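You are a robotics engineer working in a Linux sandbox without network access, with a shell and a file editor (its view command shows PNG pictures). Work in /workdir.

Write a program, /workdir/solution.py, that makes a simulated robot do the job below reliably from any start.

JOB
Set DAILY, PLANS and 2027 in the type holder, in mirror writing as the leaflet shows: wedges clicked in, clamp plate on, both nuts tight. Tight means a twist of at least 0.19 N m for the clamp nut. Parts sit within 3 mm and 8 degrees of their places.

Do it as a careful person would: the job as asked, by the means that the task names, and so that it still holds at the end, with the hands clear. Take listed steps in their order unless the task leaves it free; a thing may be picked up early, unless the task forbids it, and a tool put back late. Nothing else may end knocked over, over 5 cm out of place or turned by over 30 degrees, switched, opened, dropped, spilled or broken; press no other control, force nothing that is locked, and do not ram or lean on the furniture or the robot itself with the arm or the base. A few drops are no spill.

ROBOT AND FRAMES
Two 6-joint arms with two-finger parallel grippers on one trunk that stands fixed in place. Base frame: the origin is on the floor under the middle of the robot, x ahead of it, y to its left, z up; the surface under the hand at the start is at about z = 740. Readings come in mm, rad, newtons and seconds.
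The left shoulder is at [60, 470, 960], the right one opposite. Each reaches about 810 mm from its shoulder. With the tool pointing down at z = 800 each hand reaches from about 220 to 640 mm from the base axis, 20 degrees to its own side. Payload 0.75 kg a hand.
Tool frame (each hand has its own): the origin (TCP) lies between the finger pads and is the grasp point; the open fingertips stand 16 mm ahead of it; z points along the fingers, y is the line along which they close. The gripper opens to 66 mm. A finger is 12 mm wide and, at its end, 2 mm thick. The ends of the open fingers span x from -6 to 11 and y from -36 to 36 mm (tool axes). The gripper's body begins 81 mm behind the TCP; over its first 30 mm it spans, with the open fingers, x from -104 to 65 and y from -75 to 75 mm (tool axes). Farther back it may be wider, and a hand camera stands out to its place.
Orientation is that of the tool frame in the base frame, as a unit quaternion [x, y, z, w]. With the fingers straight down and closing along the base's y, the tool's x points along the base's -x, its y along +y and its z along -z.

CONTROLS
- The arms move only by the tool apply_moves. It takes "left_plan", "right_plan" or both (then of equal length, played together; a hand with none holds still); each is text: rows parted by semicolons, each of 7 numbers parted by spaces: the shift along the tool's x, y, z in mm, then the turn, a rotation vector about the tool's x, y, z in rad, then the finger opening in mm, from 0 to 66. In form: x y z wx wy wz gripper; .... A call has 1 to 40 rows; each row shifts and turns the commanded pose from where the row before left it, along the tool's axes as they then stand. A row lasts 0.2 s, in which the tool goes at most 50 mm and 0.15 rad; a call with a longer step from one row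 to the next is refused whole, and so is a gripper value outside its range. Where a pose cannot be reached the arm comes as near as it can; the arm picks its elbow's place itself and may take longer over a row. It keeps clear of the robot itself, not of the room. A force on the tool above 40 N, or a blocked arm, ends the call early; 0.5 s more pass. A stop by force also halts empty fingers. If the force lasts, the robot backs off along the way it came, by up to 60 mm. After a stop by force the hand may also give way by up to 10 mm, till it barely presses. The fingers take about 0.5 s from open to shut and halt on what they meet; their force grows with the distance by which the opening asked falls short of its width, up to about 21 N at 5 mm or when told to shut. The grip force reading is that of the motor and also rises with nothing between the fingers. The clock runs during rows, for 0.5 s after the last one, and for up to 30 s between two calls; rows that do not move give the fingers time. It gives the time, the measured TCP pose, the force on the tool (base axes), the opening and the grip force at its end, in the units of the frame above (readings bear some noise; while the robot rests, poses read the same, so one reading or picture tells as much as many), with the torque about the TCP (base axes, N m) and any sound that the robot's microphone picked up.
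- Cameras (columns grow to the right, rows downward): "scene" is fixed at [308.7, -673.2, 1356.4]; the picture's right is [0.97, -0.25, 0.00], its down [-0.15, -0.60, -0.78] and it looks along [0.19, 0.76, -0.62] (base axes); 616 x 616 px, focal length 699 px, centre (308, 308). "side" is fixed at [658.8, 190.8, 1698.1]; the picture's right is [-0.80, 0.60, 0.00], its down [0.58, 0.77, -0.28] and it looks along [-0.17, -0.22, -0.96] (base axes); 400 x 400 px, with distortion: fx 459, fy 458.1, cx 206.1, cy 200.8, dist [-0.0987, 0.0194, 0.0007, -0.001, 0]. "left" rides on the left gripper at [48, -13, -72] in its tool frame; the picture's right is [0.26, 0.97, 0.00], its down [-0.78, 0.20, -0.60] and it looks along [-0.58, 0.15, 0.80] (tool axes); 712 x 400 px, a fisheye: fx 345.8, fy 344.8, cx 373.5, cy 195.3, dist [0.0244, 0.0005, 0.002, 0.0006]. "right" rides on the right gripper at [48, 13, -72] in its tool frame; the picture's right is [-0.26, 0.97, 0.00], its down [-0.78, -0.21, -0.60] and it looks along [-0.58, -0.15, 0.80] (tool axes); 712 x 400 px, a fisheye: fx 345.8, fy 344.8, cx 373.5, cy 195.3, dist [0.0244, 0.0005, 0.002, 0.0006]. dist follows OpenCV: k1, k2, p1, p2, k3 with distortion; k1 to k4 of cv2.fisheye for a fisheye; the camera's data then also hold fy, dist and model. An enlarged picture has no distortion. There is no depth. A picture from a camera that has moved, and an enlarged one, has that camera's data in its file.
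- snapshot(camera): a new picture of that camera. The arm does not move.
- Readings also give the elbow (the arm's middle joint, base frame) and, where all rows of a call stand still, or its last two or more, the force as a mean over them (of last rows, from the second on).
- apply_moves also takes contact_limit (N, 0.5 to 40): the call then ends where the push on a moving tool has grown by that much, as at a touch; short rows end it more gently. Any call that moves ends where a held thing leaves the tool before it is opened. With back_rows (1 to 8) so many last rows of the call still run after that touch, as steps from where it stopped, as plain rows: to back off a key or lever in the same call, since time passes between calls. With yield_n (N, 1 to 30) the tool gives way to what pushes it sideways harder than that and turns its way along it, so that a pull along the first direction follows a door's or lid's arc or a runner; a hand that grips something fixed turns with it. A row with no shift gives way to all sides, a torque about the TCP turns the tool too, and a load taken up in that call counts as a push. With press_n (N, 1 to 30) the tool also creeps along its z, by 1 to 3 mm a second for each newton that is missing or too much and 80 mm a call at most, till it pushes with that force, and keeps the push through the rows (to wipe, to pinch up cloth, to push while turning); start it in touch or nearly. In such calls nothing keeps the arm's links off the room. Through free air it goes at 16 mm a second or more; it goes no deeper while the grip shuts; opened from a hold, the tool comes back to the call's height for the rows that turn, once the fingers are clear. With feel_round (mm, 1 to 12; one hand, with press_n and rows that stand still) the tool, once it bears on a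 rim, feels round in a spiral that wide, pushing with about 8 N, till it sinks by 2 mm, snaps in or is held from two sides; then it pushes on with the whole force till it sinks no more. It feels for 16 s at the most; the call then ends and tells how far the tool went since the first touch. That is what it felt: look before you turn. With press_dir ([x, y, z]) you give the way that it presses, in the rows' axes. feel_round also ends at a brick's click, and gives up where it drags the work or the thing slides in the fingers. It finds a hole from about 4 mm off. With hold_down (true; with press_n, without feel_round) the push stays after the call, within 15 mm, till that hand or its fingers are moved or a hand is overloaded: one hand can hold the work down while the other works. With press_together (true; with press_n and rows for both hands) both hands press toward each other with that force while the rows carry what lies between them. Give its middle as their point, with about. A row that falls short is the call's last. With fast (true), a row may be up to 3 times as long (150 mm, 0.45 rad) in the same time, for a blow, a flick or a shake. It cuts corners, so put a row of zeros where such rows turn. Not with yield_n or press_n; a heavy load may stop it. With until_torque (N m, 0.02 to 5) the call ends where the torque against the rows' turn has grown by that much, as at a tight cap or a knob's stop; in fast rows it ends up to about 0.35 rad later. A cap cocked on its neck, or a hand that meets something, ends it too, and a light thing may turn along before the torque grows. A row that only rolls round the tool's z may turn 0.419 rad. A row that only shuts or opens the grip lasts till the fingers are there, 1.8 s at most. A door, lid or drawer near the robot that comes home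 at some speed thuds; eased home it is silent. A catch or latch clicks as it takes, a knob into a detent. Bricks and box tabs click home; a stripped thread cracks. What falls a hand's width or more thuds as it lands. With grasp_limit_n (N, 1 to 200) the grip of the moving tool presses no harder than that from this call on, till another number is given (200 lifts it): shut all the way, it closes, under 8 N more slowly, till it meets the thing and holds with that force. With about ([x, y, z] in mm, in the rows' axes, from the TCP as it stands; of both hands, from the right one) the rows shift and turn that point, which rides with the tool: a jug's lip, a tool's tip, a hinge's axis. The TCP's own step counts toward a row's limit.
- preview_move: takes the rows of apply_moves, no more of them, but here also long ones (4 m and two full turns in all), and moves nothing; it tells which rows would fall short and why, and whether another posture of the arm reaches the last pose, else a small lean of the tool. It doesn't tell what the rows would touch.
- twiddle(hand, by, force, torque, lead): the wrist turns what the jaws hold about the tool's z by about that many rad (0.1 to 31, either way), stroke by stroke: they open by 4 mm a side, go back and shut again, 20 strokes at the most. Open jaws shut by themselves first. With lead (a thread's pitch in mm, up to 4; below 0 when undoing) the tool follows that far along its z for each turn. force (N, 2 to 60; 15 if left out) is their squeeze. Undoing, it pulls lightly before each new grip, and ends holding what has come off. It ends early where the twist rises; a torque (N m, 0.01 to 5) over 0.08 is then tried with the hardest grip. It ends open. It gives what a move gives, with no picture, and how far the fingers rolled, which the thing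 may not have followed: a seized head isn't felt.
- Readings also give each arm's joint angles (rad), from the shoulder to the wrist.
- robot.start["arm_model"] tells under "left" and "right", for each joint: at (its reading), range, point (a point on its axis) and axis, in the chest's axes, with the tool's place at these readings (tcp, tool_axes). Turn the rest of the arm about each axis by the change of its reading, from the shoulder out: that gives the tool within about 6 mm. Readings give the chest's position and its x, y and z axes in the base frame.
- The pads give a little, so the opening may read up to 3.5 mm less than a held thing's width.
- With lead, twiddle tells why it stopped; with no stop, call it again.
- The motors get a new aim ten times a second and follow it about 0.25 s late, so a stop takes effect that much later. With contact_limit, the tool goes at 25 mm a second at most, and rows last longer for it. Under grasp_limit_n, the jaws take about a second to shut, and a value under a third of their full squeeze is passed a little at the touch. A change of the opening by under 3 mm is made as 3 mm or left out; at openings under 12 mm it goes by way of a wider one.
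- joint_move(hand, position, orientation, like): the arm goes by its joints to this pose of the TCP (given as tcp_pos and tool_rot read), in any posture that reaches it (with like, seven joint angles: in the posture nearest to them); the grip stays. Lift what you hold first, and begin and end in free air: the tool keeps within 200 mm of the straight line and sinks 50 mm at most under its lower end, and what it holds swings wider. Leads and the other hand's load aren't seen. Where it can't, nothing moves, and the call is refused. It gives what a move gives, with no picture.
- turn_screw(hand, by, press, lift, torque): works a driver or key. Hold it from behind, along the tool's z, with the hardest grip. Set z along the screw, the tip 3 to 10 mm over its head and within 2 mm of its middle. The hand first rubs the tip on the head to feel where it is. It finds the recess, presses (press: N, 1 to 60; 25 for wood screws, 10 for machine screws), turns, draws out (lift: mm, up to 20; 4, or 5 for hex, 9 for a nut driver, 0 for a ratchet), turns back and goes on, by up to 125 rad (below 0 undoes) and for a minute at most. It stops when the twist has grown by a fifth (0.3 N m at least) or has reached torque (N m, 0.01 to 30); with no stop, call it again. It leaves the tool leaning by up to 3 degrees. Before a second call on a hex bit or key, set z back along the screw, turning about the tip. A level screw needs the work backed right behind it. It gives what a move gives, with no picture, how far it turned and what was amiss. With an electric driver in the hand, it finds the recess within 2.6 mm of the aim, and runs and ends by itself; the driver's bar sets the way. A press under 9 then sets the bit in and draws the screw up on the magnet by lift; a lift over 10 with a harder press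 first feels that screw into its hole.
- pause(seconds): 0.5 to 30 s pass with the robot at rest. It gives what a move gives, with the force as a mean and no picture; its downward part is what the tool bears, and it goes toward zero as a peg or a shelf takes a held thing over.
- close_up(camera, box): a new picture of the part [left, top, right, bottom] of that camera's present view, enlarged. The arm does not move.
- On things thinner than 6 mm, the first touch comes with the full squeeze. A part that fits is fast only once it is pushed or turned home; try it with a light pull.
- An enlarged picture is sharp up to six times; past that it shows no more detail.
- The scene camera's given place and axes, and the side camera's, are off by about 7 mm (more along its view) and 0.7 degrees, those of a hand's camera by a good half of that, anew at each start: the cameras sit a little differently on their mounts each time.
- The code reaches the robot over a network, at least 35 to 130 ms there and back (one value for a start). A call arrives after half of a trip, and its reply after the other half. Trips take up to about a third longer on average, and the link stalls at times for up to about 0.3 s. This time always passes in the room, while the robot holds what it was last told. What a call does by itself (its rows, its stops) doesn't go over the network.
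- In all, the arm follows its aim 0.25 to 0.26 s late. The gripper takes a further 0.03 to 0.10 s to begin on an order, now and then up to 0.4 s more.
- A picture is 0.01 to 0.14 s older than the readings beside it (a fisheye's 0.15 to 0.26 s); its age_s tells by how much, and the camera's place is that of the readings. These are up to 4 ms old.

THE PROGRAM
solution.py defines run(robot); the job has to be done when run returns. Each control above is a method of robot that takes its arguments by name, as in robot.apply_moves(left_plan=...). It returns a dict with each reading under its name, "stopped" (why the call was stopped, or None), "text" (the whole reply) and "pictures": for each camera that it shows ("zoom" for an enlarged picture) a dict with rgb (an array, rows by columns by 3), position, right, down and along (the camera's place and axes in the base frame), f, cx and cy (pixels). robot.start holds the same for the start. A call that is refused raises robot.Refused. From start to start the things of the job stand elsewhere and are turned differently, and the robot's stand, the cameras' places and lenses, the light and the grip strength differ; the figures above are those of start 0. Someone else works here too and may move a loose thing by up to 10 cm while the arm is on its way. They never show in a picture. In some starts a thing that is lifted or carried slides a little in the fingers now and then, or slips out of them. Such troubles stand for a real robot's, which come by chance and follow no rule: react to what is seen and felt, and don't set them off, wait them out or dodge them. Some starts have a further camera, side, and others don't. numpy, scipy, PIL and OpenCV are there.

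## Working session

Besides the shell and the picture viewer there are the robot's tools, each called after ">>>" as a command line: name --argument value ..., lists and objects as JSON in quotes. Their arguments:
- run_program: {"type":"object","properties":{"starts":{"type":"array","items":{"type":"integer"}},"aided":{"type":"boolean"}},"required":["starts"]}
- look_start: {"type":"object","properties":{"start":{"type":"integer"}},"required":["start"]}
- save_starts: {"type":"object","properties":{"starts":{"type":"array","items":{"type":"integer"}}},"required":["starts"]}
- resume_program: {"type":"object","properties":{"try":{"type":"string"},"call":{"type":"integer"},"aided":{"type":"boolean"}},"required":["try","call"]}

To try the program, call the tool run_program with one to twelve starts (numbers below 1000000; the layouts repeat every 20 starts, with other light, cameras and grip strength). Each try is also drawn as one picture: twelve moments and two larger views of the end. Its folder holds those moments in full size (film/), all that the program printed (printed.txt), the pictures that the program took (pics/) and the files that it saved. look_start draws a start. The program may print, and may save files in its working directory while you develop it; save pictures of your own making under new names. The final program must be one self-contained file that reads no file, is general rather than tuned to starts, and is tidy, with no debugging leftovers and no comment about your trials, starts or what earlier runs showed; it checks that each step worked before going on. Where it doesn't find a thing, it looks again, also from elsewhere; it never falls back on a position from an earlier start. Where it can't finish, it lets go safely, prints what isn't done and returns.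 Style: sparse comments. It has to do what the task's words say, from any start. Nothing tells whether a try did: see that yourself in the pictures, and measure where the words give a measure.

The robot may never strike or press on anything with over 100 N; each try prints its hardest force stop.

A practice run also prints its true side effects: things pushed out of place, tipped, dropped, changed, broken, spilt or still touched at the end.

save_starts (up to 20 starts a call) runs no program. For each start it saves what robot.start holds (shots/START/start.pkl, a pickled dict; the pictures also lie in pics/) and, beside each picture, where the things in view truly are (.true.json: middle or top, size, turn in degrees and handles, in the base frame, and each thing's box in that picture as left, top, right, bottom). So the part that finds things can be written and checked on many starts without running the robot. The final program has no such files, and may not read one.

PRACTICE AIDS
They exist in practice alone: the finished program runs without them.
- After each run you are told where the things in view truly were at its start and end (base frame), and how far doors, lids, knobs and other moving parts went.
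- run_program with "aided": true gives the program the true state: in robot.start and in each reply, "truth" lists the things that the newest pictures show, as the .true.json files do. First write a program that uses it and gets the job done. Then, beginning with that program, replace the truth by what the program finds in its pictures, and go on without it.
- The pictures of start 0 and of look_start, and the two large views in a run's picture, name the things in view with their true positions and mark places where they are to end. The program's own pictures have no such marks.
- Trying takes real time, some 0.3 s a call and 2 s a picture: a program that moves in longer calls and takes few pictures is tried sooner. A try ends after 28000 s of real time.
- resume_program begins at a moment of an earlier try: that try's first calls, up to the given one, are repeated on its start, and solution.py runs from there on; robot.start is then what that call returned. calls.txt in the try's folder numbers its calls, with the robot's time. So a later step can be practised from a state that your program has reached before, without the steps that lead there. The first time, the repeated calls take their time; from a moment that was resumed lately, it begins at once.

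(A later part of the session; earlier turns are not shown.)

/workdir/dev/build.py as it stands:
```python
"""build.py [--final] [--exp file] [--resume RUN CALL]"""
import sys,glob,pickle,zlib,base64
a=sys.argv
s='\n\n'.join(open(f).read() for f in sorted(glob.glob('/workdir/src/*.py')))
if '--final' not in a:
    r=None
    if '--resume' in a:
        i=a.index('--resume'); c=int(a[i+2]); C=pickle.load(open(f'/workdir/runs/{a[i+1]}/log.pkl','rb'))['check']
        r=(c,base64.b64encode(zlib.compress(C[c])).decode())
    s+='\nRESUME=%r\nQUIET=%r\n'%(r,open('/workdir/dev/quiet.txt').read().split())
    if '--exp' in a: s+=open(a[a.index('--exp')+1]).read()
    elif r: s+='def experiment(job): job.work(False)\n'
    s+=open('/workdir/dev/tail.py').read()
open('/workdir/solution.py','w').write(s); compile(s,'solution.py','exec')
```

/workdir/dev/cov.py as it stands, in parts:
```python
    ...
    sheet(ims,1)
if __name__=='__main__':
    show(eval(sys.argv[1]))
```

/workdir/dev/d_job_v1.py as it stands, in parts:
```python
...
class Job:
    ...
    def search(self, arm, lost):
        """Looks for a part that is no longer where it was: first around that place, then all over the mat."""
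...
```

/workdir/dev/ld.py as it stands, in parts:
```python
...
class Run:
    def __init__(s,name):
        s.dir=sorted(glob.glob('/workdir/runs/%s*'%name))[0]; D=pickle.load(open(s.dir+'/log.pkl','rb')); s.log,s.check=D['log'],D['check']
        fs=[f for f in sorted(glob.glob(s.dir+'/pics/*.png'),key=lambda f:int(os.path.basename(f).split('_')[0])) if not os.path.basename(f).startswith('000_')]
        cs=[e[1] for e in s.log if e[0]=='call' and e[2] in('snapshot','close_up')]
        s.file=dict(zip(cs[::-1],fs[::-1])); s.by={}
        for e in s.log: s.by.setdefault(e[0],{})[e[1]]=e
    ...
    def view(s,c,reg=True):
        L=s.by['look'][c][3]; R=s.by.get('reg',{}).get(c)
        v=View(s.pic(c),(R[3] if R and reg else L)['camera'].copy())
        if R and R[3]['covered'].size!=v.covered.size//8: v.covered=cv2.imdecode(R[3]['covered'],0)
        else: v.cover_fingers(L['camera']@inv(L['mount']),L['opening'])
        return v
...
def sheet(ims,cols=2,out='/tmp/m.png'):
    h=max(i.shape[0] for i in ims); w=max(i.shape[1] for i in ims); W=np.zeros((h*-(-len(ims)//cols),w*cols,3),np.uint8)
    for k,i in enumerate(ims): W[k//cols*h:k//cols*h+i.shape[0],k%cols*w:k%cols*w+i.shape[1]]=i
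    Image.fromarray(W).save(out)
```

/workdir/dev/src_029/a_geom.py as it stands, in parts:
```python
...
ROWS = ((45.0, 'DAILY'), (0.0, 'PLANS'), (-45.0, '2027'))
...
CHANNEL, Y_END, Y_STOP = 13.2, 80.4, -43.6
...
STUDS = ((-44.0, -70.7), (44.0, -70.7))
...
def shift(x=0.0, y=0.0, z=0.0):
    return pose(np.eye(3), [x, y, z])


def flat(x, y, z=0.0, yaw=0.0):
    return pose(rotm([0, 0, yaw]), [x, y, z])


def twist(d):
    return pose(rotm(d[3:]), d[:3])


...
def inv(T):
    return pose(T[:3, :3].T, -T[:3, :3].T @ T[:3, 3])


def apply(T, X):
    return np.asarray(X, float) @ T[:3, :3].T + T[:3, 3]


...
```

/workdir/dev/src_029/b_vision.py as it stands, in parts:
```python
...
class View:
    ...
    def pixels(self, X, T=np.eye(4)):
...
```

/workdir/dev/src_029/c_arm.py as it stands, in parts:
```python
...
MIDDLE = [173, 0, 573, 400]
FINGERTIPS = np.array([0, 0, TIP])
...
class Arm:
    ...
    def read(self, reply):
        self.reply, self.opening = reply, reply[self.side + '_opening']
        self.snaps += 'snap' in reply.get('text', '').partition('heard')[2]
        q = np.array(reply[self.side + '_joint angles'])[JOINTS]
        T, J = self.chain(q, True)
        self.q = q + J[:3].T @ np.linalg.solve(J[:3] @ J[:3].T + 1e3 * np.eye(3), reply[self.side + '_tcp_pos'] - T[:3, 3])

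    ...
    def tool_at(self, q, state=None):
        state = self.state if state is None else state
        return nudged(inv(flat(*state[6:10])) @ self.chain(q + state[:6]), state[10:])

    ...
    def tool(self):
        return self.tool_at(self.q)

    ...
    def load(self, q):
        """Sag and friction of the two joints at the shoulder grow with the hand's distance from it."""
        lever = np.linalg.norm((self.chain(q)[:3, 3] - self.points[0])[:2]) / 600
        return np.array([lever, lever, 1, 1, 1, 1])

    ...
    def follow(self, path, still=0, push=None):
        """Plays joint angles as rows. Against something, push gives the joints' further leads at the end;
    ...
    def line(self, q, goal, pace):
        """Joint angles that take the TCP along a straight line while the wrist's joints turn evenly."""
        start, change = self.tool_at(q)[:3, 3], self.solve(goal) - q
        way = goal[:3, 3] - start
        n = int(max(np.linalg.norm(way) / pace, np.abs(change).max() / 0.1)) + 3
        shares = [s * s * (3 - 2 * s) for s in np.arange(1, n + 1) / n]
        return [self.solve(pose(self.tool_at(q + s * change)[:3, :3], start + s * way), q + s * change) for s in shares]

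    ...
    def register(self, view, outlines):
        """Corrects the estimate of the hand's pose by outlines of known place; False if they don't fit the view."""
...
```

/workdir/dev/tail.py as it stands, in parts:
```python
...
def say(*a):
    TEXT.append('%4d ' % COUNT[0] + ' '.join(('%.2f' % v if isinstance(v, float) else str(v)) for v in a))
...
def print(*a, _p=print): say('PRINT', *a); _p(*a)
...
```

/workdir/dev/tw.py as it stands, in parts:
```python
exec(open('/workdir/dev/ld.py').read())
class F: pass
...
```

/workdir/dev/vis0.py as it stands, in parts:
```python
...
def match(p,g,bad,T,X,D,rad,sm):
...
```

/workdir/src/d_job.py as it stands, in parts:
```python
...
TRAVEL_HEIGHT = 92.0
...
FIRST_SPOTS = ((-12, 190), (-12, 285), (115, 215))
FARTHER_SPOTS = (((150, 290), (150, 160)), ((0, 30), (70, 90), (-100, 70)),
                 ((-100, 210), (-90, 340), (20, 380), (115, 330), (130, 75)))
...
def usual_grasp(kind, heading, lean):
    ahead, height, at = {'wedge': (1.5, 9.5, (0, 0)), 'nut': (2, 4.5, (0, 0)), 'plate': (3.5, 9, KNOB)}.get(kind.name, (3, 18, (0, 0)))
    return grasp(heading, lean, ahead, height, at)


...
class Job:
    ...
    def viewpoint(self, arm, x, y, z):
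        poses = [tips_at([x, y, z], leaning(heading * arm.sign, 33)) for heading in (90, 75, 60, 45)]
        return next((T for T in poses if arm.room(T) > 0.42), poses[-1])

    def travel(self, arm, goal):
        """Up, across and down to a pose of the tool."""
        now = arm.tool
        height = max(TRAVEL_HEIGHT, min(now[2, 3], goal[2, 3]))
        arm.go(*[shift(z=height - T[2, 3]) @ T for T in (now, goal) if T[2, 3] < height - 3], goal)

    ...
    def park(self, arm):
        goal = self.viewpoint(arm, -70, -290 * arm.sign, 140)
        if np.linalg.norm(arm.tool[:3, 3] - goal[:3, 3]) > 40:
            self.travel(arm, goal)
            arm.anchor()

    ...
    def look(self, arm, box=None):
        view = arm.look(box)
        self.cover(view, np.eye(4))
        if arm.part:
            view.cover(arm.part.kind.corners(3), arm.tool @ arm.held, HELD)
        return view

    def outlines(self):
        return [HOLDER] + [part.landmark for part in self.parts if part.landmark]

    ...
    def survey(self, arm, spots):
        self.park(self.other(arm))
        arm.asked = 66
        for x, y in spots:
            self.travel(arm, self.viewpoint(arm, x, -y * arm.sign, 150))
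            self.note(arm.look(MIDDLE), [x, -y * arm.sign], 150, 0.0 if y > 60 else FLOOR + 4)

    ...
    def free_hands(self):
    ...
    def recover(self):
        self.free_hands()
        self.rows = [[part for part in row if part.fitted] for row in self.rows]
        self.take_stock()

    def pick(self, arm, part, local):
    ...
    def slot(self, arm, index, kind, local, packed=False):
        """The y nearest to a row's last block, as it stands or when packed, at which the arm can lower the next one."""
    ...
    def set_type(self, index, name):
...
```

View /tmp/a.png

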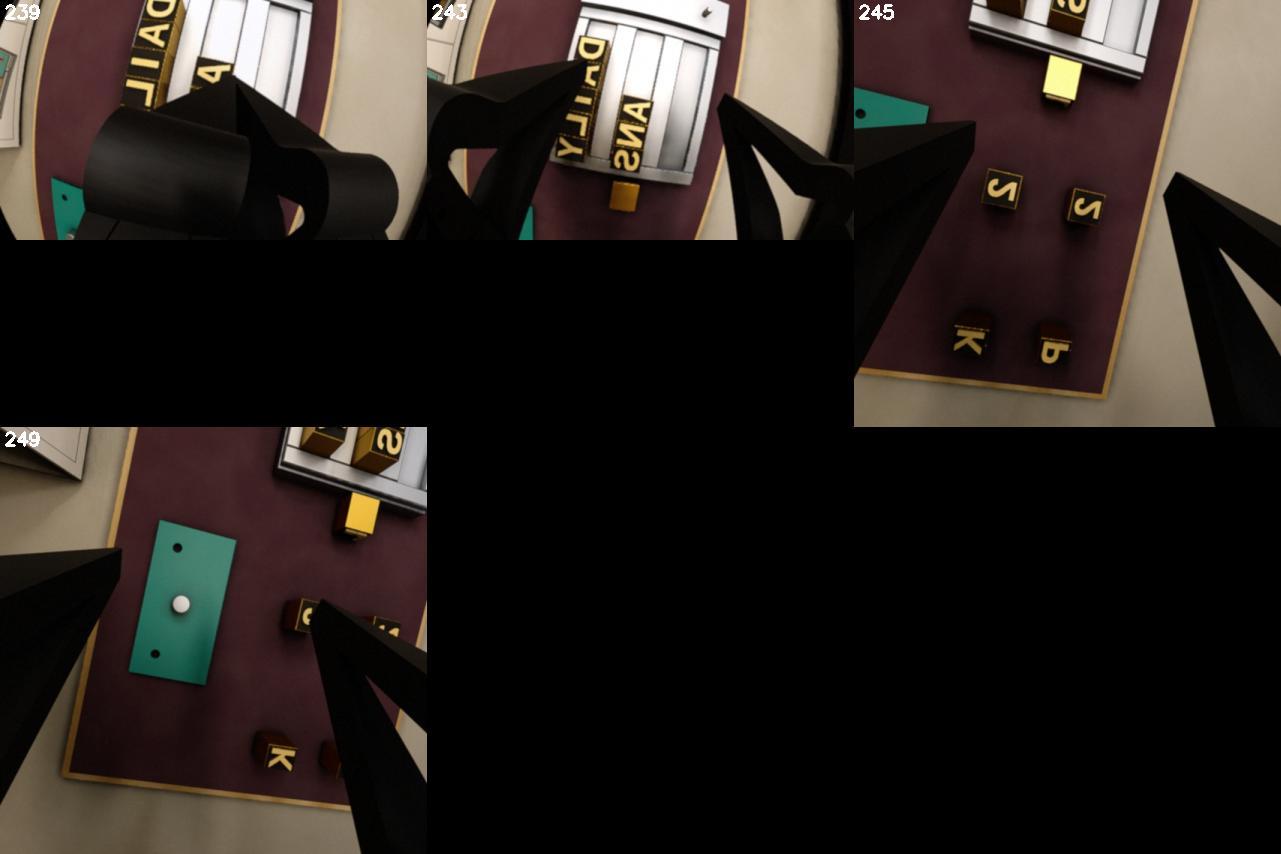

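```bash
cd /workdir; cat > dev/slips.py <<'EOF'
import glob,pickle,re,sys,numpy as np
for d in sorted(glob.glob('/workdir/runs/0[23]*')):
    try: txt=open(d+'/log.txt').read().split('\n')
    except: continue
    ev=[(i,l) for i,l in enumerate(txt) if '>>' in l and 'held thing' in l]
    if not ev: continue
    L=pickle.load(open(d+'/log.pkl','rb'))['log']; calls={e[1]:e for e in L if e[0]=='call'}
    for i,l in ev:
        c=int(l.split()[0]); row=int(re.search(r'row (\d+)',l).group(1)); side=re.search(r'\((\w+) hand',l).group(1)
        pk=[x for x in txt[:i] if '== pick' in x][-1].split()
        g=[x for x in txt[:i] if 'grip %s 0'%side[0] in x][-1].split()
        gc=int(g[0]); e=calls[c]; n=len(e[3][side+'_plan'].split(';'))
        p0=np.array(calls[gc][4][side+'_tcp_pos']); p=np.array(e[4][side+'_tcp_pos'])
        heard=re.findall(r'heard[^\n]*',e[4]['text'])
        print(d[14:].ljust(15),c,pk[-1].ljust(6),'pick#%d'%sum('== pick' in x for x in txt[:i]),'calls since grip',c-gc,'row %d/%d'%(row,n),'dt %.1f'%(e[4]['t']-calls[gc][4]['t']),'moved',np.round(p-p0),'F',g[5],heard)
EOF
python3 dev/slips.py; for d in runs/02[1-6]* runs/030*; do [ -f $d/log.txt ] && echo -n "$(basename $d):$(grep -c '== pick' $d/log.txt) "; done
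```

```text
021_start12     318 7      pick#13 calls since grip 1 row 7/28 dt 2.4 moved [-2.  4. 60.] F 33.10 []
022_start0      664 nut    pick#21 calls since grip 1 row 40/40 dt 12.6 moved [12. -5.  3.] F 21.10 []
022_start0      827 nut    pick#22 calls since grip 1 row 40/40 dt 12.0 moved [  8. -12.  -1.] F 21.30 []
022_start10     822 nut    pick#22 calls since grip 1 row 37/40 dt 12.4 moved [  7. -11.   2.] F 32.70 []
022_start10     829 nut    pick#22 calls since grip 1 row 40/40 dt 14.3 moved [  8. -11.  -1.] F 32.90 []
022_start19     54 L      pick#2 calls since grip 1 row 12/19 dt 3.6 moved [ 63. 106.  58.] F 33.10 []
022_start19     204 A      pick#6 calls since grip 1 row 6/19 dt 2.2 moved [ 1. -2. 59.] F 32.90 []
022_start19     1151 nut    pick#27 calls since grip 1 row 40/40 dt 13.8 moved [  6. -12.   0.] F 32.70 []
022_start3      334 L      pick#12 calls since grip 1 row 5/24 dt 2.1 moved [ 1.  0. 58.] F 24.90 []
022_start3      1069 nut    pick#27 calls since grip 1 row 40/40 dt 12.9 moved [ 9. -9.  4.] F 25.20 []
022_start8      504 plate  pick#20 calls since grip 1 row 7/27 dt 2.5 moved [-1. -1. 71.] F 24.50 []
022_start8      758 nut    pick#23 calls since grip 1 row 12/12 dt 4.4 moved [ 2. -5. -3.] F 24.40 []
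023_start0      331 nut    pick#3 calls since grip 34 row 7/7 dt 65.0 moved [11. -6.  2.] F 21.00 []
023_start1      194 nut    pick#2 calls since grip 42 row 3/7 dt 74.3 moved [  6. -14.  -1.] F 32.00 []
023_start1      411 nut    pick#3 calls since grip 44 row 7/7 dt 77.6 moved [10. -8.  1.] F 32.10 []
023_start11     353 nut    pick#3 calls since grip 34 row 4/7 dt 59.4 moved [ 9. -6.  0.] F 33.00 []
023_start8      178 nut    pick#2 calls since grip 22 row 1/7 dt 39.5 moved [10. -8.  3.] F 24.10 []
023_start8      337 nut    pick#3 calls since grip 4 row 5/7 dt 7.2 moved [ 8. -4.  1.] F 23.50 []
024_start11     233 nut    pick#2 calls since grip 1 row 3/3 dt 1.6 moved [ 9. -5.  1.] F 33.30 []
024_start11     249 nut    pick#2 calls since grip 8 row 2/2 dt 9.2 moved [-1.  1. -1.] F 25.80 []
026_start22     837 nut    pick#21 calls since grip 1 row 27/39 dt 11.5 moved [-11.   0.   0.] F 29.90 []
026_start22     850 nut    pick#21 calls since grip 1 row 23/39 dt 8.1 moved [-9. -1.  1.] F 29.80 []
026_start25     801 nut    pick#21 calls since grip 1 row 33/39 dt 11.3 moved [-5. -3.  1.] F 32.90 []
026_start29     656 nut    pick#23 calls since grip 1 row 21/39 dt 6.6 moved [ -3. -10.  -0.] F 28.00 []
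026_start29     662 nut    pick#23 calls since grip 1 row 26/39 dt 8.4 moved [-12.  -5.  -0.] F 27.70 []
026_start29     755 nut    pick#23 calls since grip 1 row 28/39 dt 10.3 moved [-12.  -4.  -1.] F 27.80 []
026_start33     598 nut    pick#20 calls since grip 1 row 25/39 dt 9.2 moved [-6. -4. -2.] F 32.80 []
026_start34     710 nut    pick#22 calls since grip 1 row 32/39 dt 12.1 moved [-10.  -3.  -2.] F 27.60 []
026_start34     716 nut    pick#22 calls since grip 1 row 31/39 dt 11.1 moved [-14.  -0.  -1.] F 28.10 []
026_start34     1032 nut    pick#23 calls since grip 1 row 39/39 dt 12.7 moved [-6. -1. -2.] F 28.70 []
026_start36     307 L      pick#11 calls since grip 1 row 5/21 dt 1.9 moved [ 1.  0. 57.] F 28.80 []
026_start36     338 L      pick#12 calls since grip 1 row 6/21 dt 2.1 moved [ 3. -2. 58.] F 29.00 []
026_start36     436 7      pick#16 calls since grip 1 row 6/27 dt 2.1 moved [ 2.  0. 59.] F 29.30 []
026_start36     883 nut    pick#26 calls since grip 1 row 29/39 dt 10.1 moved [-11.  -4.  -2.] F 28.80 []
026_start37     319 7      pick#13 calls since grip 1 row 5/27 dt 2.2 moved [-1. -0. 60.] F 33.20 []
026_start37     395 0      pick#16 calls since grip 1 row 13/21 dt 3.7 moved [ -2. 138.  58.] F 32.70 []
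026_start37     599 nut    pick#23 calls since grip 1 row 5/24 dt 2.1 moved [-2.  3. 62.] F 33.40 []
027_start22     103 nut    pick#2 calls since grip 2 row 6/12 dt 4.0 moved [  6. -12.   1.] F 30.20 []
027_start36     563 nut    pick#3 calls since grip 1 row 12/23 dt 4.2 moved [3. 2. 0.] F 28.60 []
030_start1001   58 L      pick#2 calls since grip 1 row 5/16 dt 2.0 moved [ 0. -0. 58.] F 28.20 []
030_start1001   381 0      pick#15 calls since grip 1 row 5/24 dt 2.0 moved [ 2. -1. 60.] F 28.20 []
030_start1003   275 A      pick#12 calls since grip 1 row 11/23 dt 3.1 moved [ -5. -76.  63.] F 32.10 []
030_start1005   57 L      pick#2 calls since grip 1 row 5/19 dt 2.1 moved [ 0. -1. 59.] F 23.30 []
030_start1005   301 7      pick#13 calls since grip 1 row 6/24 dt 2.1 moved [ 2.  0. 58.] F 24.20 []
030_start1005   621 nut    pick#25 calls since grip 1 row 5/24 dt 2.0 moved [ 0.  0. 61.] F 23.80 []
030_start1005   894 nut    pick#27 calls since grip 1 row 4/12 dt 2.3 moved [ 4. -0.  3.] F 23.80 []
030_start1006   237 L      pick#10 calls since grip 1 row 17/24 dt 4.4 moved [  37. -228.   61.] F 32.80 []
030_start1009   184 D      pick#8 calls since grip 1 row 6/26 dt 2.0 moved [ 2.  0. 58.] F 33.20 []
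030_start1009   577 nut    pick#23 calls since grip 1 row 13/24 dt 3.6 moved [-88.  78.  74.] F 33.20 []
030_start1010   61 Y      pick#2 calls since grip 1 row 12/22 dt 3.5 moved [48. 96. 61.] F 32.80 []
021_start1:22 021_start12:22 021_start13:19 021_start2:23 021_start3:0 021_start4:6 021_start5:22 021_start9:0 022_start0:22 022_start10:22 022_start11:22 022_start14:6 022_start17:0 022_start18:0 022_start19:27 022_start3:27 022_start6:25 022_start8:23 023_start0:3 023_start1:3 023_start11:3 023_start8:3 024_start0:2 024_start11:2 025_start0:3 025_start11:3 025_start3:3 025_start8:3 026_start22:21 026_start25:21 026_start29:23 026_start32:23 026_start33:20 026_start34:23 026_start36:26 026_start37:25 026_start38:21 026_start39:23 030_start1000:22 030_start1001:23 030_start1002:24 030_start1003:27 030_start1004:24 030_start1005:27 030_start1006:10 030_start1007:23 030_start1008:23 030_start1009:25 030_start1010:2 030_start1011:25 
```

```bash
cd /workdir
cat > dev/e10.py <<'EOF'
import random, json
def drop(job, rng, name, index, lo=0.0, hi=1.0):
    """pick a block, carry it toward a row and let it go on the way; returns arm, xy of release"""
    part = rng.choice([p for p in job.parts if p.kind.name == name and not p.fitted])
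    arm = job.right if part.xy[1] < 0 else job.left
    if name == 'nut': local = usual_grasp(part.kind, 58, 24)
    else: local = usual_grasp(part.kind, 90 * arm.sign, 33)
    job.pick(arm, part, local)
    x = ROWS[index][0]; y = -30 if name == 'wedge' else job.slot(arm, index, part.kind, local) or 0
    goal = shift(x - CHANNEL + 3.5, y, 56) @ twist([0, 0, 0, 0, -0.12, 0]) @ shift(x=12.5) @ inv(arm.held)
    if name == 'nut': goal = flat(*STUDS[index % 2], 60) @ inv(arm.held)
    up = arm.line(arm.q, shift(z=TRAVEL_HEIGHT - arm.tool[2, 3]) @ arm.tool, 22)
    over = arm.line(up[-1], shift(z=TRAVEL_HEIGHT - goal[2, 3]) @ goal, 22)
    i = int(rng.uniform(lo, hi) * len(over)); i = min(i, len(over) - 1)
    path = up + over[:i + 4]; n0 = len(up) + i; op = arm.opening + 5
    real = job.robot.apply_moves
    class R:
        def apply_moves(s, **k):
            key = arm.side + '_plan'; rows = k[key].split('; ')
            rows = [r if j < n0 - 1 else r.rsplit(' ', 1)[0] + ' %.1f' % op for j, r in enumerate(rows)]
            return real(**{key: '; '.join(rows)})
    arm.robot = R()
    try: arm.follow(path, 1)
    finally: arm.robot = job.robot
    arm.asked = op; arm.part = None; job.parts.remove(part)
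    return arm, apply(arm.tool_at(over[i]), FINGERTIPS)[:2]
def truth_of(reply):
    return reply.get('truth')
def experiment(job):
    rng = random.Random(int(sum(job.robot.start['left_tcp_pos']) * 10))
    job.recover()
    for name in 'YLI'[:rng.choice([1, 2, 3])]: job.set_type(0, name)
    names = list('DAPN27S0') + ['wedge', 'wedge', 'nut']; rng.shuffle(names)
    for k, name in enumerate(names):
        try:
            arm, xy = drop(job, rng, name, k % 3, 0.25, 1.1)
            say('DROP', name, arm.side, xy)
            arm.asked = 66
            job.travel(arm, job.viewpoint(arm, xy[0], xy[1] - 0 * arm.sign, 110))
            v = job.look(arm); arm.register(v, job.outlines())
            arm.look(MIDDLE)
            job.travel(arm, job.viewpoint(arm, xy[0] - 20, xy[1] - 80 * arm.sign, 110))
            arm.look(MIDDLE)
        except Failed as e:
            print('Trouble', e); job.free_hands()
    for arm in (job.left, job.right):
        job.survey(arm, FIRST_SPOTS + FARTHER_SPOTS[1])
    job.park(job.right)
EOF
python3 dev/build.py --exp dev/e10.py; tail -12 dev/tail.py
```

```text
        if RESUME:
            COUNT[0] = RESUME[0]
            JOB[0] = load(zlib.decompress(base64.b64decode(RESUME[1])), P); experiment(JOB[0])
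        elif 'experiment' in globals(): experiment(Job(P))
        else: _run(P)
    except Exception:
        say(traceback.format_exc()); print(traceback.format_exc()[-200:])
    finally:
        try: CHECK[COUNT[0]] = dump(JOB[0])
        except Exception as e: say('nodump', e)
        pickle.dump(dict(log=LOG, check=CHECK, real=REAL), open('log.pkl', 'wb')); open('log.txt', 'w').write('\n'.join(TEXT) + '\n')
        print('calls', COUNT[0], 'real %.0f cpu %.0f' % (time.time() - t0, time.process_time()))
```

>>> run_program --starts '[2000,2001,2002,2003,2004,2005,2006,2007]' --aided true

```text
start 2000: the program ran to its end; ended at 357 s after 229 calls; force stops 0; side effects: none; picture: runs/031_start2000/film.png
truly, at the start (base frame, mm): type holder middle [485.0, 0.0, 769.0], turned -90.0 degrees; letter y block middle [440.0, -208.0, 764.0], turned -90.0 degrees; letter l block middle [440.0, 266.0, 764.0], turned -90.0 degrees; letter i block middle [505.0, -324.0, 764.0], turned -90.0 degrees; letter a block middle [505.0, 150.0, 764.0], turned -90.0 degrees; letter d block middle [440.0, -324.0, 764.0], turned -90.0 degrees; letter s block middle [440.0, 150.0, 764.0], turned -90.0 degrees; letter n block middle [505.0, -208.0, 764.0], turned -90.0 degrees; letter a block middle [505.0, 266.0, 764.0], turned -90.0 degrees; letter l block middle [440.0, -150.0, 764.0], turned -90.0 degrees; letter p block middle [440.0, 324.0, 764.0], turned -90.0 degrees; figure seven block middle [505.0, -266.0, 764.0], turned -90.0 degrees; figure two block middle [505.0, 208.0, 764.0], turned -90.0 degrees; figure zero block middle [440.0, -266.0, 764.0], turned -90.0 degrees; figure two block middle [440.0, 208.0, 764.0], turned -90.0 degrees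; clamp plate middle [606.0, 220.0, 757.0], turned 0.0 degrees
truly, at the end (base frame, mm): type holder middle [485.0, 0.0, 769.0], turned -90.0 degrees; letter y block middle [530.0, 2.0, 776.0], turned -89.0 degrees; letter l block middle [440.0, 266.0, 764.0], turned -90.0 degrees; letter i block middle [505.0, -324.0, 764.0], turned -90.0 degrees; letter a block middle [475.0, 116.0, 764.0], turned -91.0 degrees; letter d block middle [440.0, 49.0, 776.0], turned -90.0 degrees; letter s block middle [448.0, 136.0, 764.0], turned -90.0 degrees; letter n block middle [506.0, -198.0, 764.0], turned -90.0 degrees; letter a block middle [505.0, 266.0, 764.0], turned -90.0 degrees; letter l block middle [440.0, -150.0, 764.0], turned -90.0 degrees; letter p block middle [495.0, 84.0, 780.0], turned -139.0 degrees; figure seven block middle [500.0, -240.0, 761.0], turned -16.0 degrees; figure two block middle [505.0, 208.0, 764.0], turned -90.0 degrees; figure zero block middle [448.0, -246.0, 764.0], turned -90.0 degrees; figure two block middle [438.0, 211.0, 761.0], turned -8.0 degrees; clamp plate middle [606.0, 220.0, 757.0], turned 0.0 degrees
calls 229 real 517 cpu 25

start 2001: the program ran to its end; ended at 345 s after 220 calls; force stops 0; side effects: none; picture: runs/031_start2001/film.png
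truly, at the start (base frame, mm): type holder middle [485.0, 0.0, 769.0], turned -90.0 degrees; letter y block middle [440.0, -208.0, 764.0], turned -90.0 degrees; letter l block middle [440.0, 266.0, 764.0], turned -90.0 degrees; letter i block middle [505.0, -324.0, 764.0], turned -90.0 degrees; letter a block middle [505.0, 150.0, 764.0], turned -90.0 degrees; letter d block middle [440.0, -324.0, 764.0], turned -90.0 degrees; letter s block middle [440.0, 150.0, 764.0], turned -90.0 degrees; letter n block middle [505.0, -208.0, 764.0], turned -90.0 degrees; letter a block middle [505.0, 266.0, 764.0], turned -90.0 degrees; letter l block middle [440.0, -150.0, 764.0], turned -90.0 degrees; letter p block middle [440.0, 324.0, 764.0], turned -90.0 degrees; figure seven block middle [505.0, -266.0, 764.0], turned -90.0 degrees; figure two block middle [505.0, 208.0, 764.0], turned -90.0 degrees; figure zero block middle [440.0, -266.0, 764.0], turned -90.0 degrees; figure two block middle [440.0, 208.0, 764.0], turned -90.0 degrees; clamp plate middle [606.0, 220.0, 757.0], turned 0.0 degrees
truly, at the end (base frame, mm): type holder middle [485.0, 0.0, 769.0], turned -90.0 degrees; letter y block middle [530.0, 4.0, 776.0], turned -89.0 degrees; letter l block middle [440.0, 266.0, 764.0], turned -90.0 degrees; letter i block middle [505.0, -324.0, 764.0], turned -90.0 degrees; letter a block middle [504.0, 149.0, 764.0], turned -89.0 degrees; letter d block middle [471.0, -282.0, 761.0], turned -91.0 degrees; letter s block middle [445.0, 115.0, 759.0], turned 169.0 degrees; letter n block middle [485.0, 45.0, 776.0], turned -91.0 degrees; letter a block middle [505.0, 266.0, 764.0], turned -90.0 degrees; letter l block middle [440.0, -150.0, 764.0], turned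 -90.0 degrees; letter p block middle [510.0, 74.0, 780.0], turned 137.0 degrees; figure seven block middle [512.0, -265.0, 764.0], turned -76.0 degrees; figure two block middle [505.0, 208.0, 764.0], turned -90.0 degrees; figure zero block middle [493.0, 13.0, 779.0], turned -91.0 degrees; figure two block middle [472.0, 124.0, 764.0], turned -86.0 degrees; clamp plate middle [606.0, 220.0, 757.0], turned 0.0 degrees
Trouble 7 is not where it was
calls 220 real 499 cpu 24

start 2002: the program ran to its end; ended at 353 s after 221 calls; force stops 0; side effects: none; picture: runs/031_start2002/film.png
truly, at the start (base frame, mm): type holder middle [477.0, 6.0, 769.0], turned -91.0 degrees; letter y block middle [428.0, -201.0, 764.0], turned -91.0 degrees; letter l block middle [437.0, 273.0, 764.0], turned -91.0 degrees; letter i block middle [491.0, -319.0, 764.0], turned -91.0 degrees; letter a block middle [500.0, 155.0, 764.0], turned -91.0 degrees; letter d block middle [426.0, -317.0, 764.0], turned -91.0 degrees; letter s block middle [435.0, 157.0, 764.0], turned -91.0 degrees; letter n block middle [493.0, -203.0, 764.0], turned -91.0 degrees; letter a block middle [502.0, 271.0, 764.0], turned -91.0 degrees; letter l block middle [429.0, -143.0, 764.0], turned -91.0 degrees; letter p block middle [438.0, 331.0, 764.0], turned -91.0 degrees; figure seven block middle [492.0, -261.0, 764.0], turned -91.0 degrees; figure two block middle [501.0, 213.0, 764.0], turned -91.0 degrees; figure zero block middle [427.0, -259.0, 764.0], turned -91.0 degrees; figure two block middle [436.0, 215.0, 764.0], turned -91.0 degrees; clamp plate middle [602.0, 223.0, 757.0], turned -1.0 degrees
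truly, at the end (base frame, mm): type holder middle [477.0, 6.0, 769.0], turned -91.0 degrees; letter y block middle [523.0, 14.0, 776.0], turned -90.0 degrees; letter l block middle [437.0, 273.0, 764.0], turned -91.0 degrees; letter i block middle [491.0, -319.0, 764.0], turned -91.0 degrees; letter a block middle [502.0, 144.0, 764.0], turned -91.0 degrees; letter d block middle [434.0, 23.0, 779.0], turned -77.0 degrees; letter s block middle [437.0, 148.0, 764.0], turned -92.0 degrees; letter n block middle [463.0, -35.0, 783.0], turned -89.0 degrees; letter a block middle [502.0, 271.0, 764.0], turned -91.0 degrees; letter l block middle [429.0, -143.0, 764.0], turned -91.0 degrees; letter p block middle [480.0, 85.0, 783.0], turned -90.0 degrees; figure seven block middle [417.0, 46.0, 780.0], turned -89.0 degrees; figure two block middle [454.0, 186.0, 761.0], turned -137.0 degrees; figure zero block middle [466.0, -35.0, 814.0], turned -87.0 degrees; figure two block middle [435.0, 216.0, 764.0], turned -91.0 degrees; clamp plate middle [602.0, 223.0, 757.0], turned -1.0 degrees
calls 221 real 513 cpu 26

start 2003: the program ran to its end; ended at 461 s after 306 calls; force stops 0; side effects: none; picture: runs/031_start2003/film.png
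truly, at the start (base frame, mm): type holder middle [485.0, 0.0, 769.0], turned -90.0 degrees; letter y block middle [440.0, -208.0, 764.0], turned -90.0 degrees; letter l block middle [440.0, 266.0, 764.0], turned -90.0 degrees; letter i block middle [505.0, -324.0, 764.0], turned -90.0 degrees; letter a block middle [505.0, 150.0, 764.0], turned -90.0 degrees; letter d block middle [440.0, -324.0, 764.0], turned -90.0 degrees; letter s block middle [440.0, 150.0, 764.0], turned -90.0 degrees; letter n block middle [505.0, -208.0, 764.0], turned -90.0 degrees; letter a block middle [505.0, 266.0, 764.0], turned -90.0 degrees; letter l block middle [440.0, -150.0, 764.0], turned -90.0 degrees; letter p block middle [440.0, 324.0, 764.0], turned -90.0 degrees; figure seven block middle [505.0, -266.0, 764.0], turned -90.0 degrees; figure two block middle [505.0, 208.0, 764.0], turned -90.0 degrees; figure zero block middle [440.0, -266.0, 764.0], turned -90.0 degrees; figure two block middle [440.0, 208.0, 764.0], turned -90.0 degrees; clamp plate middle [606.0, 220.0, 757.0], turned 0.0 degrees
truly, at the end (base frame, mm): type holder middle [485.0, 0.0, 769.0], turned -90.0 degrees; letter y block middle [531.0, 70.0, 776.0], turned -90.0 degrees; letter l block middle [440.0, 266.0, 764.0], turned -90.0 degrees; letter i block middle [530.0, -7.0, 776.0], turned -90.0 degrees; letter a block middle [461.0, 88.0, 783.0], turned -90.0 degrees; letter d block middle [487.0, -173.0, 764.0], turned -89.0 degrees; letter s block middle [459.0, 126.0, 764.0], turned -90.0 degrees; letter n block middle [467.0, -22.0, 778.0], turned 32.0 degrees; letter a block middle [505.0, 266.0, 764.0], turned -90.0 degrees; letter l block middle [530.0, 50.0, 776.0], turned -90.0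 degrees; letter p block middle [468.0, 318.0, 759.0], turned 166.0 degrees; figure seven block middle [508.0, -248.0, 764.0], turned -90.0 degrees; figure two block middle [505.0, 208.0, 764.0], turned -90.0 degrees; figure zero block middle [507.0, -79.0, 792.0], turned -90.0 degrees; figure two block middle [439.0, 206.0, 764.0], turned -90.0 degrees; clamp plate middle [606.0, 220.0, 757.0], turned 0.0 degrees
calls 306 real 644 cpu 30

start 2004: the program ran to its end; ended at 345 s after 225 calls; force stops 0; side effects: none; picture: runs/031_start2004/film.png
truly, at the start (base frame, mm): type holder middle [485.0, 0.0, 769.0], turned -90.0 degrees; letter y block middle [440.0, -208.0, 764.0], turned -90.0 degrees; letter l block middle [440.0, 266.0, 764.0], turned -90.0 degrees; letter i block middle [505.0, -324.0, 764.0], turned -90.0 degrees; letter a block middle [505.0, 150.0, 764.0], turned -90.0 degrees; letter d block middle [440.0, -324.0, 764.0], turned -90.0 degrees; letter s block middle [440.0, 150.0, 764.0], turned -90.0 degrees; letter n block middle [505.0, -208.0, 764.0], turned -90.0 degrees; letter a block middle [505.0, 266.0, 764.0], turned -90.0 degrees; letter l block middle [440.0, -150.0, 764.0], turned -90.0 degrees; letter p block middle [440.0, 324.0, 764.0], turned -90.0 degrees; figure seven block middle [505.0, -266.0, 764.0], turned -90.0 degrees; figure two block middle [505.0, 208.0, 764.0], turned -90.0 degrees; figure zero block middle [440.0, -266.0, 764.0], turned -90.0 degrees; figure two block middle [440.0, 208.0, 764.0], turned -90.0 degrees; clamp plate middle [606.0, 220.0, 757.0], turned 0.0 degrees
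truly, at the end (base frame, mm): type holder middle [485.0, 0.0, 769.0], turned -90.0 degrees; letter y block middle [530.0, 5.0, 776.0], turned -90.0 degrees; letter l block middle [440.0, 266.0, 764.0], turned -90.0 degrees; letter i block middle [505.0, -324.0, 764.0], turned -90.0 degrees; letter a block middle [505.0, 150.0, 764.0], turned -90.0 degrees; letter d block middle [454.0, 28.0, 781.0], turned -119.0 degrees; letter s block middle [445.0, 128.0, 764.0], turned -90.0 degrees; letter n block middle [478.0, 43.0, 779.0], turned -109.0 degrees; letter a block middle [499.0, 296.0, 764.0], turned -83.0 degrees; letter l block middle [440.0, -150.0, 764.0], turned -90.0 degrees; letter p block middle [452.0, 287.0, 764.0], turned -90.0 degrees; figure seven block middle [423.0, 46.0, 780.0], turned -90.0 degrees; figure two block middle [488.0, 114.0, 761.0], turned -13.0 degrees; figure zero block middle [463.0, -212.0, 764.0], turned -90.0 degrees; figure two block middle [440.0, 208.0, 764.0], turned -90.0 degrees; clamp plate middle [606.0, 220.0, 757.0], turned 0.0 degrees
Trouble A is not where it was
calls 225 real 511 cpu 25

start 2005: the program ran to its end; ended at 369 s after 233 calls; force stops 0; side effects: none; picture: runs/031_start2005/film.png
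truly, at the start (base frame, mm): type holder middle [485.0, 0.0, 769.0], turned -90.0 degrees; letter y block middle [440.0, -208.0, 764.0], turned -90.0 degrees; letter l block middle [440.0, 266.0, 764.0], turned -90.0 degrees; letter i block middle [505.0, -324.0, 764.0], turned -90.0 degrees; letter a block middle [505.0, 150.0, 764.0], turned -90.0 degrees; letter d block middle [440.0, -324.0, 764.0], turned -90.0 degrees; letter s block middle [440.0, 150.0, 764.0], turned -90.0 degrees; letter n block middle [505.0, -208.0, 764.0], turned -90.0 degrees; letter a block middle [505.0, 266.0, 764.0], turned -90.0 degrees; letter l block middle [440.0, -150.0, 764.0], turned -90.0 degrees; letter p block middle [440.0, 324.0, 764.0], turned -90.0 degrees; figure seven block middle [505.0, -266.0, 764.0], turned -90.0 degrees; figure two block middle [505.0, 208.0, 764.0], turned -90.0 degrees; figure zero block middle [440.0, -266.0, 764.0], turned -90.0 degrees; figure two block middle [440.0, 208.0, 764.0], turned -90.0 degrees; clamp plate middle [606.0, 220.0, 757.0], turned 0.0 degrees
truly, at the end (base frame, mm): type holder middle [485.0, 0.0, 769.0], turned -90.0 degrees; letter y block middle [530.0, 9.0, 776.0], turned -89.0 degrees; letter l block middle [440.0, 266.0, 764.0], turned -90.0 degrees; letter i block middle [505.0, -324.0, 764.0], turned -90.0 degrees; letter a block middle [515.0, 145.0, 764.0], turned -88.0 degrees; letter d block middle [478.0, -144.0, 761.0], turned -89.0 degrees; letter s block middle [443.0, 135.0, 764.0], turned -90.0 degrees; letter n block middle [530.0, -16.0, 771.0], turned 135.0 degrees; letter a block middle [505.0, 266.0, 764.0], turned -90.0 degrees; letter l block middle [440.0, -149.0, 764.0], turned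 -91.0 degrees; letter p block middle [474.0, 148.0, 761.0], turned -89.0 degrees; figure seven block middle [533.0, -46.0, 786.0], turned -90.0 degrees; figure two block middle [523.0, 116.0, 761.0], turned 179.0 degrees; figure zero block middle [485.0, 43.0, 776.0], turned -90.0 degrees; figure two block middle [440.0, 208.0, 764.0], turned -90.0 degrees; clamp plate middle [606.0, 220.0, 757.0], turned 0.0 degrees
calls 233 real 518 cpu 24

start 2006: the program ran to its end; ended at 388 s after 246 calls; force stops 0; side effects: none; picture: runs/031_start2006/film.png
truly, at the start (base frame, mm): type holder middle [485.0, 0.0, 769.0], turned -90.0 degrees; letter y block middle [440.0, -208.0, 764.0], turned -90.0 degrees; letter l block middle [440.0, 266.0, 764.0], turned -90.0 degrees; letter i block middle [505.0, -324.0, 764.0], turned -90.0 degrees; letter a block middle [505.0, 150.0, 764.0], turned -90.0 degrees; letter d block middle [440.0, -324.0, 764.0], turned -90.0 degrees; letter s block middle [440.0, 150.0, 764.0], turned -90.0 degrees; letter n block middle [505.0, -208.0, 764.0], turned -90.0 degrees; letter a block middle [505.0, 266.0, 764.0], turned -90.0 degrees; letter l block middle [440.0, -150.0, 764.0], turned -90.0 degrees; letter p block middle [440.0, 324.0, 764.0], turned -90.0 degrees; figure seven block middle [505.0, -266.0, 764.0], turned -90.0 degrees; figure two block middle [505.0, 208.0, 764.0], turned -90.0 degrees; figure zero block middle [440.0, -266.0, 764.0], turned -90.0 degrees; figure two block middle [440.0, 208.0, 764.0], turned -90.0 degrees; clamp plate middle [606.0, 220.0, 757.0], turned 0.0 degrees
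truly, at the end (base frame, mm): type holder middle [485.0, 0.0, 769.0], turned -90.0 degrees; letter y block middle [530.0, 22.0, 776.0], turned -90.0 degrees; letter l block middle [440.0, 266.0, 764.0], turned -90.0 degrees; letter i block middle [505.0, -324.0, 764.0], turned -90.0 degrees; letter a block middle [511.0, 153.0, 764.0], turned -83.0 degrees; letter d block middle [473.0, -66.0, 817.0], turned -84.0 degrees; letter s block middle [449.0, 147.0, 764.0], turned -65.0 degrees; letter n block middle [482.0, -26.0, 775.0], turned 1.0 degrees; letter a block middle [485.0, 132.0, 761.0], turned -75.0 degrees; letter l block middle [531.0, 3.0, 776.0], turned -90.0 degrees; letter p block middle [505.0, 114.0, 764.0], turned -86.0 degrees; figure seven block middle [530.0, -24.0, 777.0], turned -178.0 degrees; figure two block middle [449.0, 120.0, 761.0], turned 170.0 degrees; figure zero block middle [474.0, -63.0, 789.0], turned -85.0 degrees; figure two block middle [440.0, 208.0, 764.0], turned -90.0 degrees; clamp plate middle [606.0, 220.0, 757.0], turned 0.0 degrees
calls 246 real 542 cpu 26

start 2007: the program ran to its end; ended at 332 s after 226 calls; force stops 0; side effects: none; picture: runs/031_start2007/film.png
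truly, at the start (base frame, mm): type holder middle [485.0, 0.0, 769.0], turned -90.0 degrees; letter y block middle [440.0, -208.0, 764.0], turned -90.0 degrees; letter l block middle [440.0, 266.0, 764.0], turned -90.0 degrees; letter i block middle [505.0, -324.0, 764.0], turned -90.0 degrees; letter a block middle [505.0, 150.0, 764.0], turned -90.0 degrees; letter d block middle [440.0, -324.0, 764.0], turned -90.0 degrees; letter s block middle [440.0, 150.0, 764.0], turned -90.0 degrees; letter n block middle [505.0, -208.0, 764.0], turned -90.0 degrees; letter a block middle [505.0, 266.0, 764.0], turned -90.0 degrees; letter l block middle [440.0, -150.0, 764.0], turned -90.0 degrees; letter p block middle [440.0, 324.0, 764.0], turned -90.0 degrees; figure seven block middle [505.0, -266.0, 764.0], turned -90.0 degrees; figure two block middle [505.0, 208.0, 764.0], turned -90.0 degrees; figure zero block middle [440.0, -266.0, 764.0], turned -90.0 degrees; figure two block middle [440.0, 208.0, 764.0], turned -90.0 degrees; clamp plate middle [606.0, 220.0, 757.0], turned 0.0 degrees
truly, at the end (base frame, mm): type holder middle [485.0, 0.0, 769.0], turned -90.0 degrees; letter y block middle [530.0, -6.0, 776.0], turned -90.0 degrees; letter l block middle [440.0, 266.0, 764.0], turned -90.0 degrees; letter i block middle [505.0, -324.0, 764.0], turned -90.0 degrees; letter a block middle [500.0, 120.0, 764.0], turned -90.0 degrees; letter d block middle [439.0, -174.0, 764.0], turned -90.0 degrees; letter s block middle [447.0, 139.0, 764.0], turned -90.0 degrees; letter n block middle [516.0, -108.0, 764.0], turned -89.0 degrees; letter a block middle [505.0, 266.0, 764.0], turned -90.0 degrees; letter l block middle [440.0, -150.0, 764.0], turned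 -90.0 degrees; letter p block middle [447.0, 270.0, 795.0], turned -83.0 degrees; figure seven block middle [512.0, -184.0, 764.0], turned -89.0 degrees; figure two block middle [506.0, 207.0, 764.0], turned -90.0 degrees; figure zero block middle [438.0, -205.0, 764.0], turned -89.0 degrees; figure two block middle [440.0, 208.0, 764.0], turned -90.0 degrees; clamp plate middle [606.0, 220.0, 757.0], turned 0.0 degrees
calls 226 real 483 cpu 25
```

```bash
cd /workdir; cat > dev/drops.py <<'EOF'
exec(open('/workdir/dev/ld.py').read())
import re
def drops(pattern='031'):
    out=[]
    for d in sorted(glob.glob('/workdir/runs/%s*'%pattern)):
        r=Run(os.path.basename(d))
        for l in open(d+'/log.txt'):
            m=re.match(r' *(\d+) DROP (\w+) (\w+) \[ *(\S+) +(\S+)\]',l)
            if m:
                c=int(m.group(1)); looks=[k for k in sorted(r.by['look']) if k>c][:3]
                out.append((r,m.group(2),m.group(3),np.array([float(m.group(4)),float(m.group(5))]),looks))
    return out
if __name__=='__main__':
    D=drops(); ims=[]
    for i,(r,name,side,xy,looks) in enumerate(D):
        v=r.view(looks[1]); u=v.pixels([*xy,20]); 
        im=np.pad(v.picture['rgb'],((200,200),(200,200),(0,0)))[int(u[1])+60:int(u[1])+340,int(u[0])+60:int(u[0])+340]
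        im=cv2.resize(im,(150,150),interpolation=cv2.INTER_AREA); cv2.putText(im,'%d %s'%(i,name),(2,12),0,0.45,(0,255,0),1); ims.append(im)
    sheet(ims,11)
EOF
python3 dev/drops.py; python3 - <<'EOF'
import pickle
L=pickle.load(open('/workdir/runs/031_start2000/log.pkl','rb'))['log']
t=[e[4]['truth'] for e in L if e[0]=='call' and e[4].get('truth')][-3]
print(str(t)[:900])
EOF
```

```text
[{'name': 'type holder', 'centre': [485.0, 0.0, 769.0], 'size': [190.0, 140.0, 41.0], 'yaw': -90.0, 'tilt': 0, 'foot_top_z': [749.0, 790.0]}, {'name': 'letter y block', 'centre': [530.0, 2.0, 776.0], 'size': [20.0, 25.0, 31.0], 'yaw': -89.0, 'tilt': 0, 'foot_top_z': [761.0, 792.0]}, {'name': 'letter l block', 'centre': [440.0, 266.0, 764.0], 'size': [20.0, 25.0, 31.0], 'yaw': -90.0, 'tilt': 0, 'foot_top_z': [749.0, 780.0]}, {'name': 'letter i block', 'centre': [505.0, -324.0, 764.0], 'size': [20.0, 25.0, 31.0], 'yaw': -90.0, 'tilt': 0, 'foot_top_z': [749.0, 780.0]}, {'name': 'letter a block', 'centre': [475.0, 116.0, 764.0], 'size': [20.0, 25.0, 31.0], 'yaw': -91.0, 'tilt': 0, 'foot_top_z': [749.0, 780.0]}, {'name': 'letter d block', 'centre': [440.0, 49.0, 776.0], 'size': [20.0, 25.0, 31.0], 'yaw': -90.0, 'tilt': 0, 'foot_top_z': [761.0, 792.0]}, {'name': 'letter s block', 'centre': [44
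```

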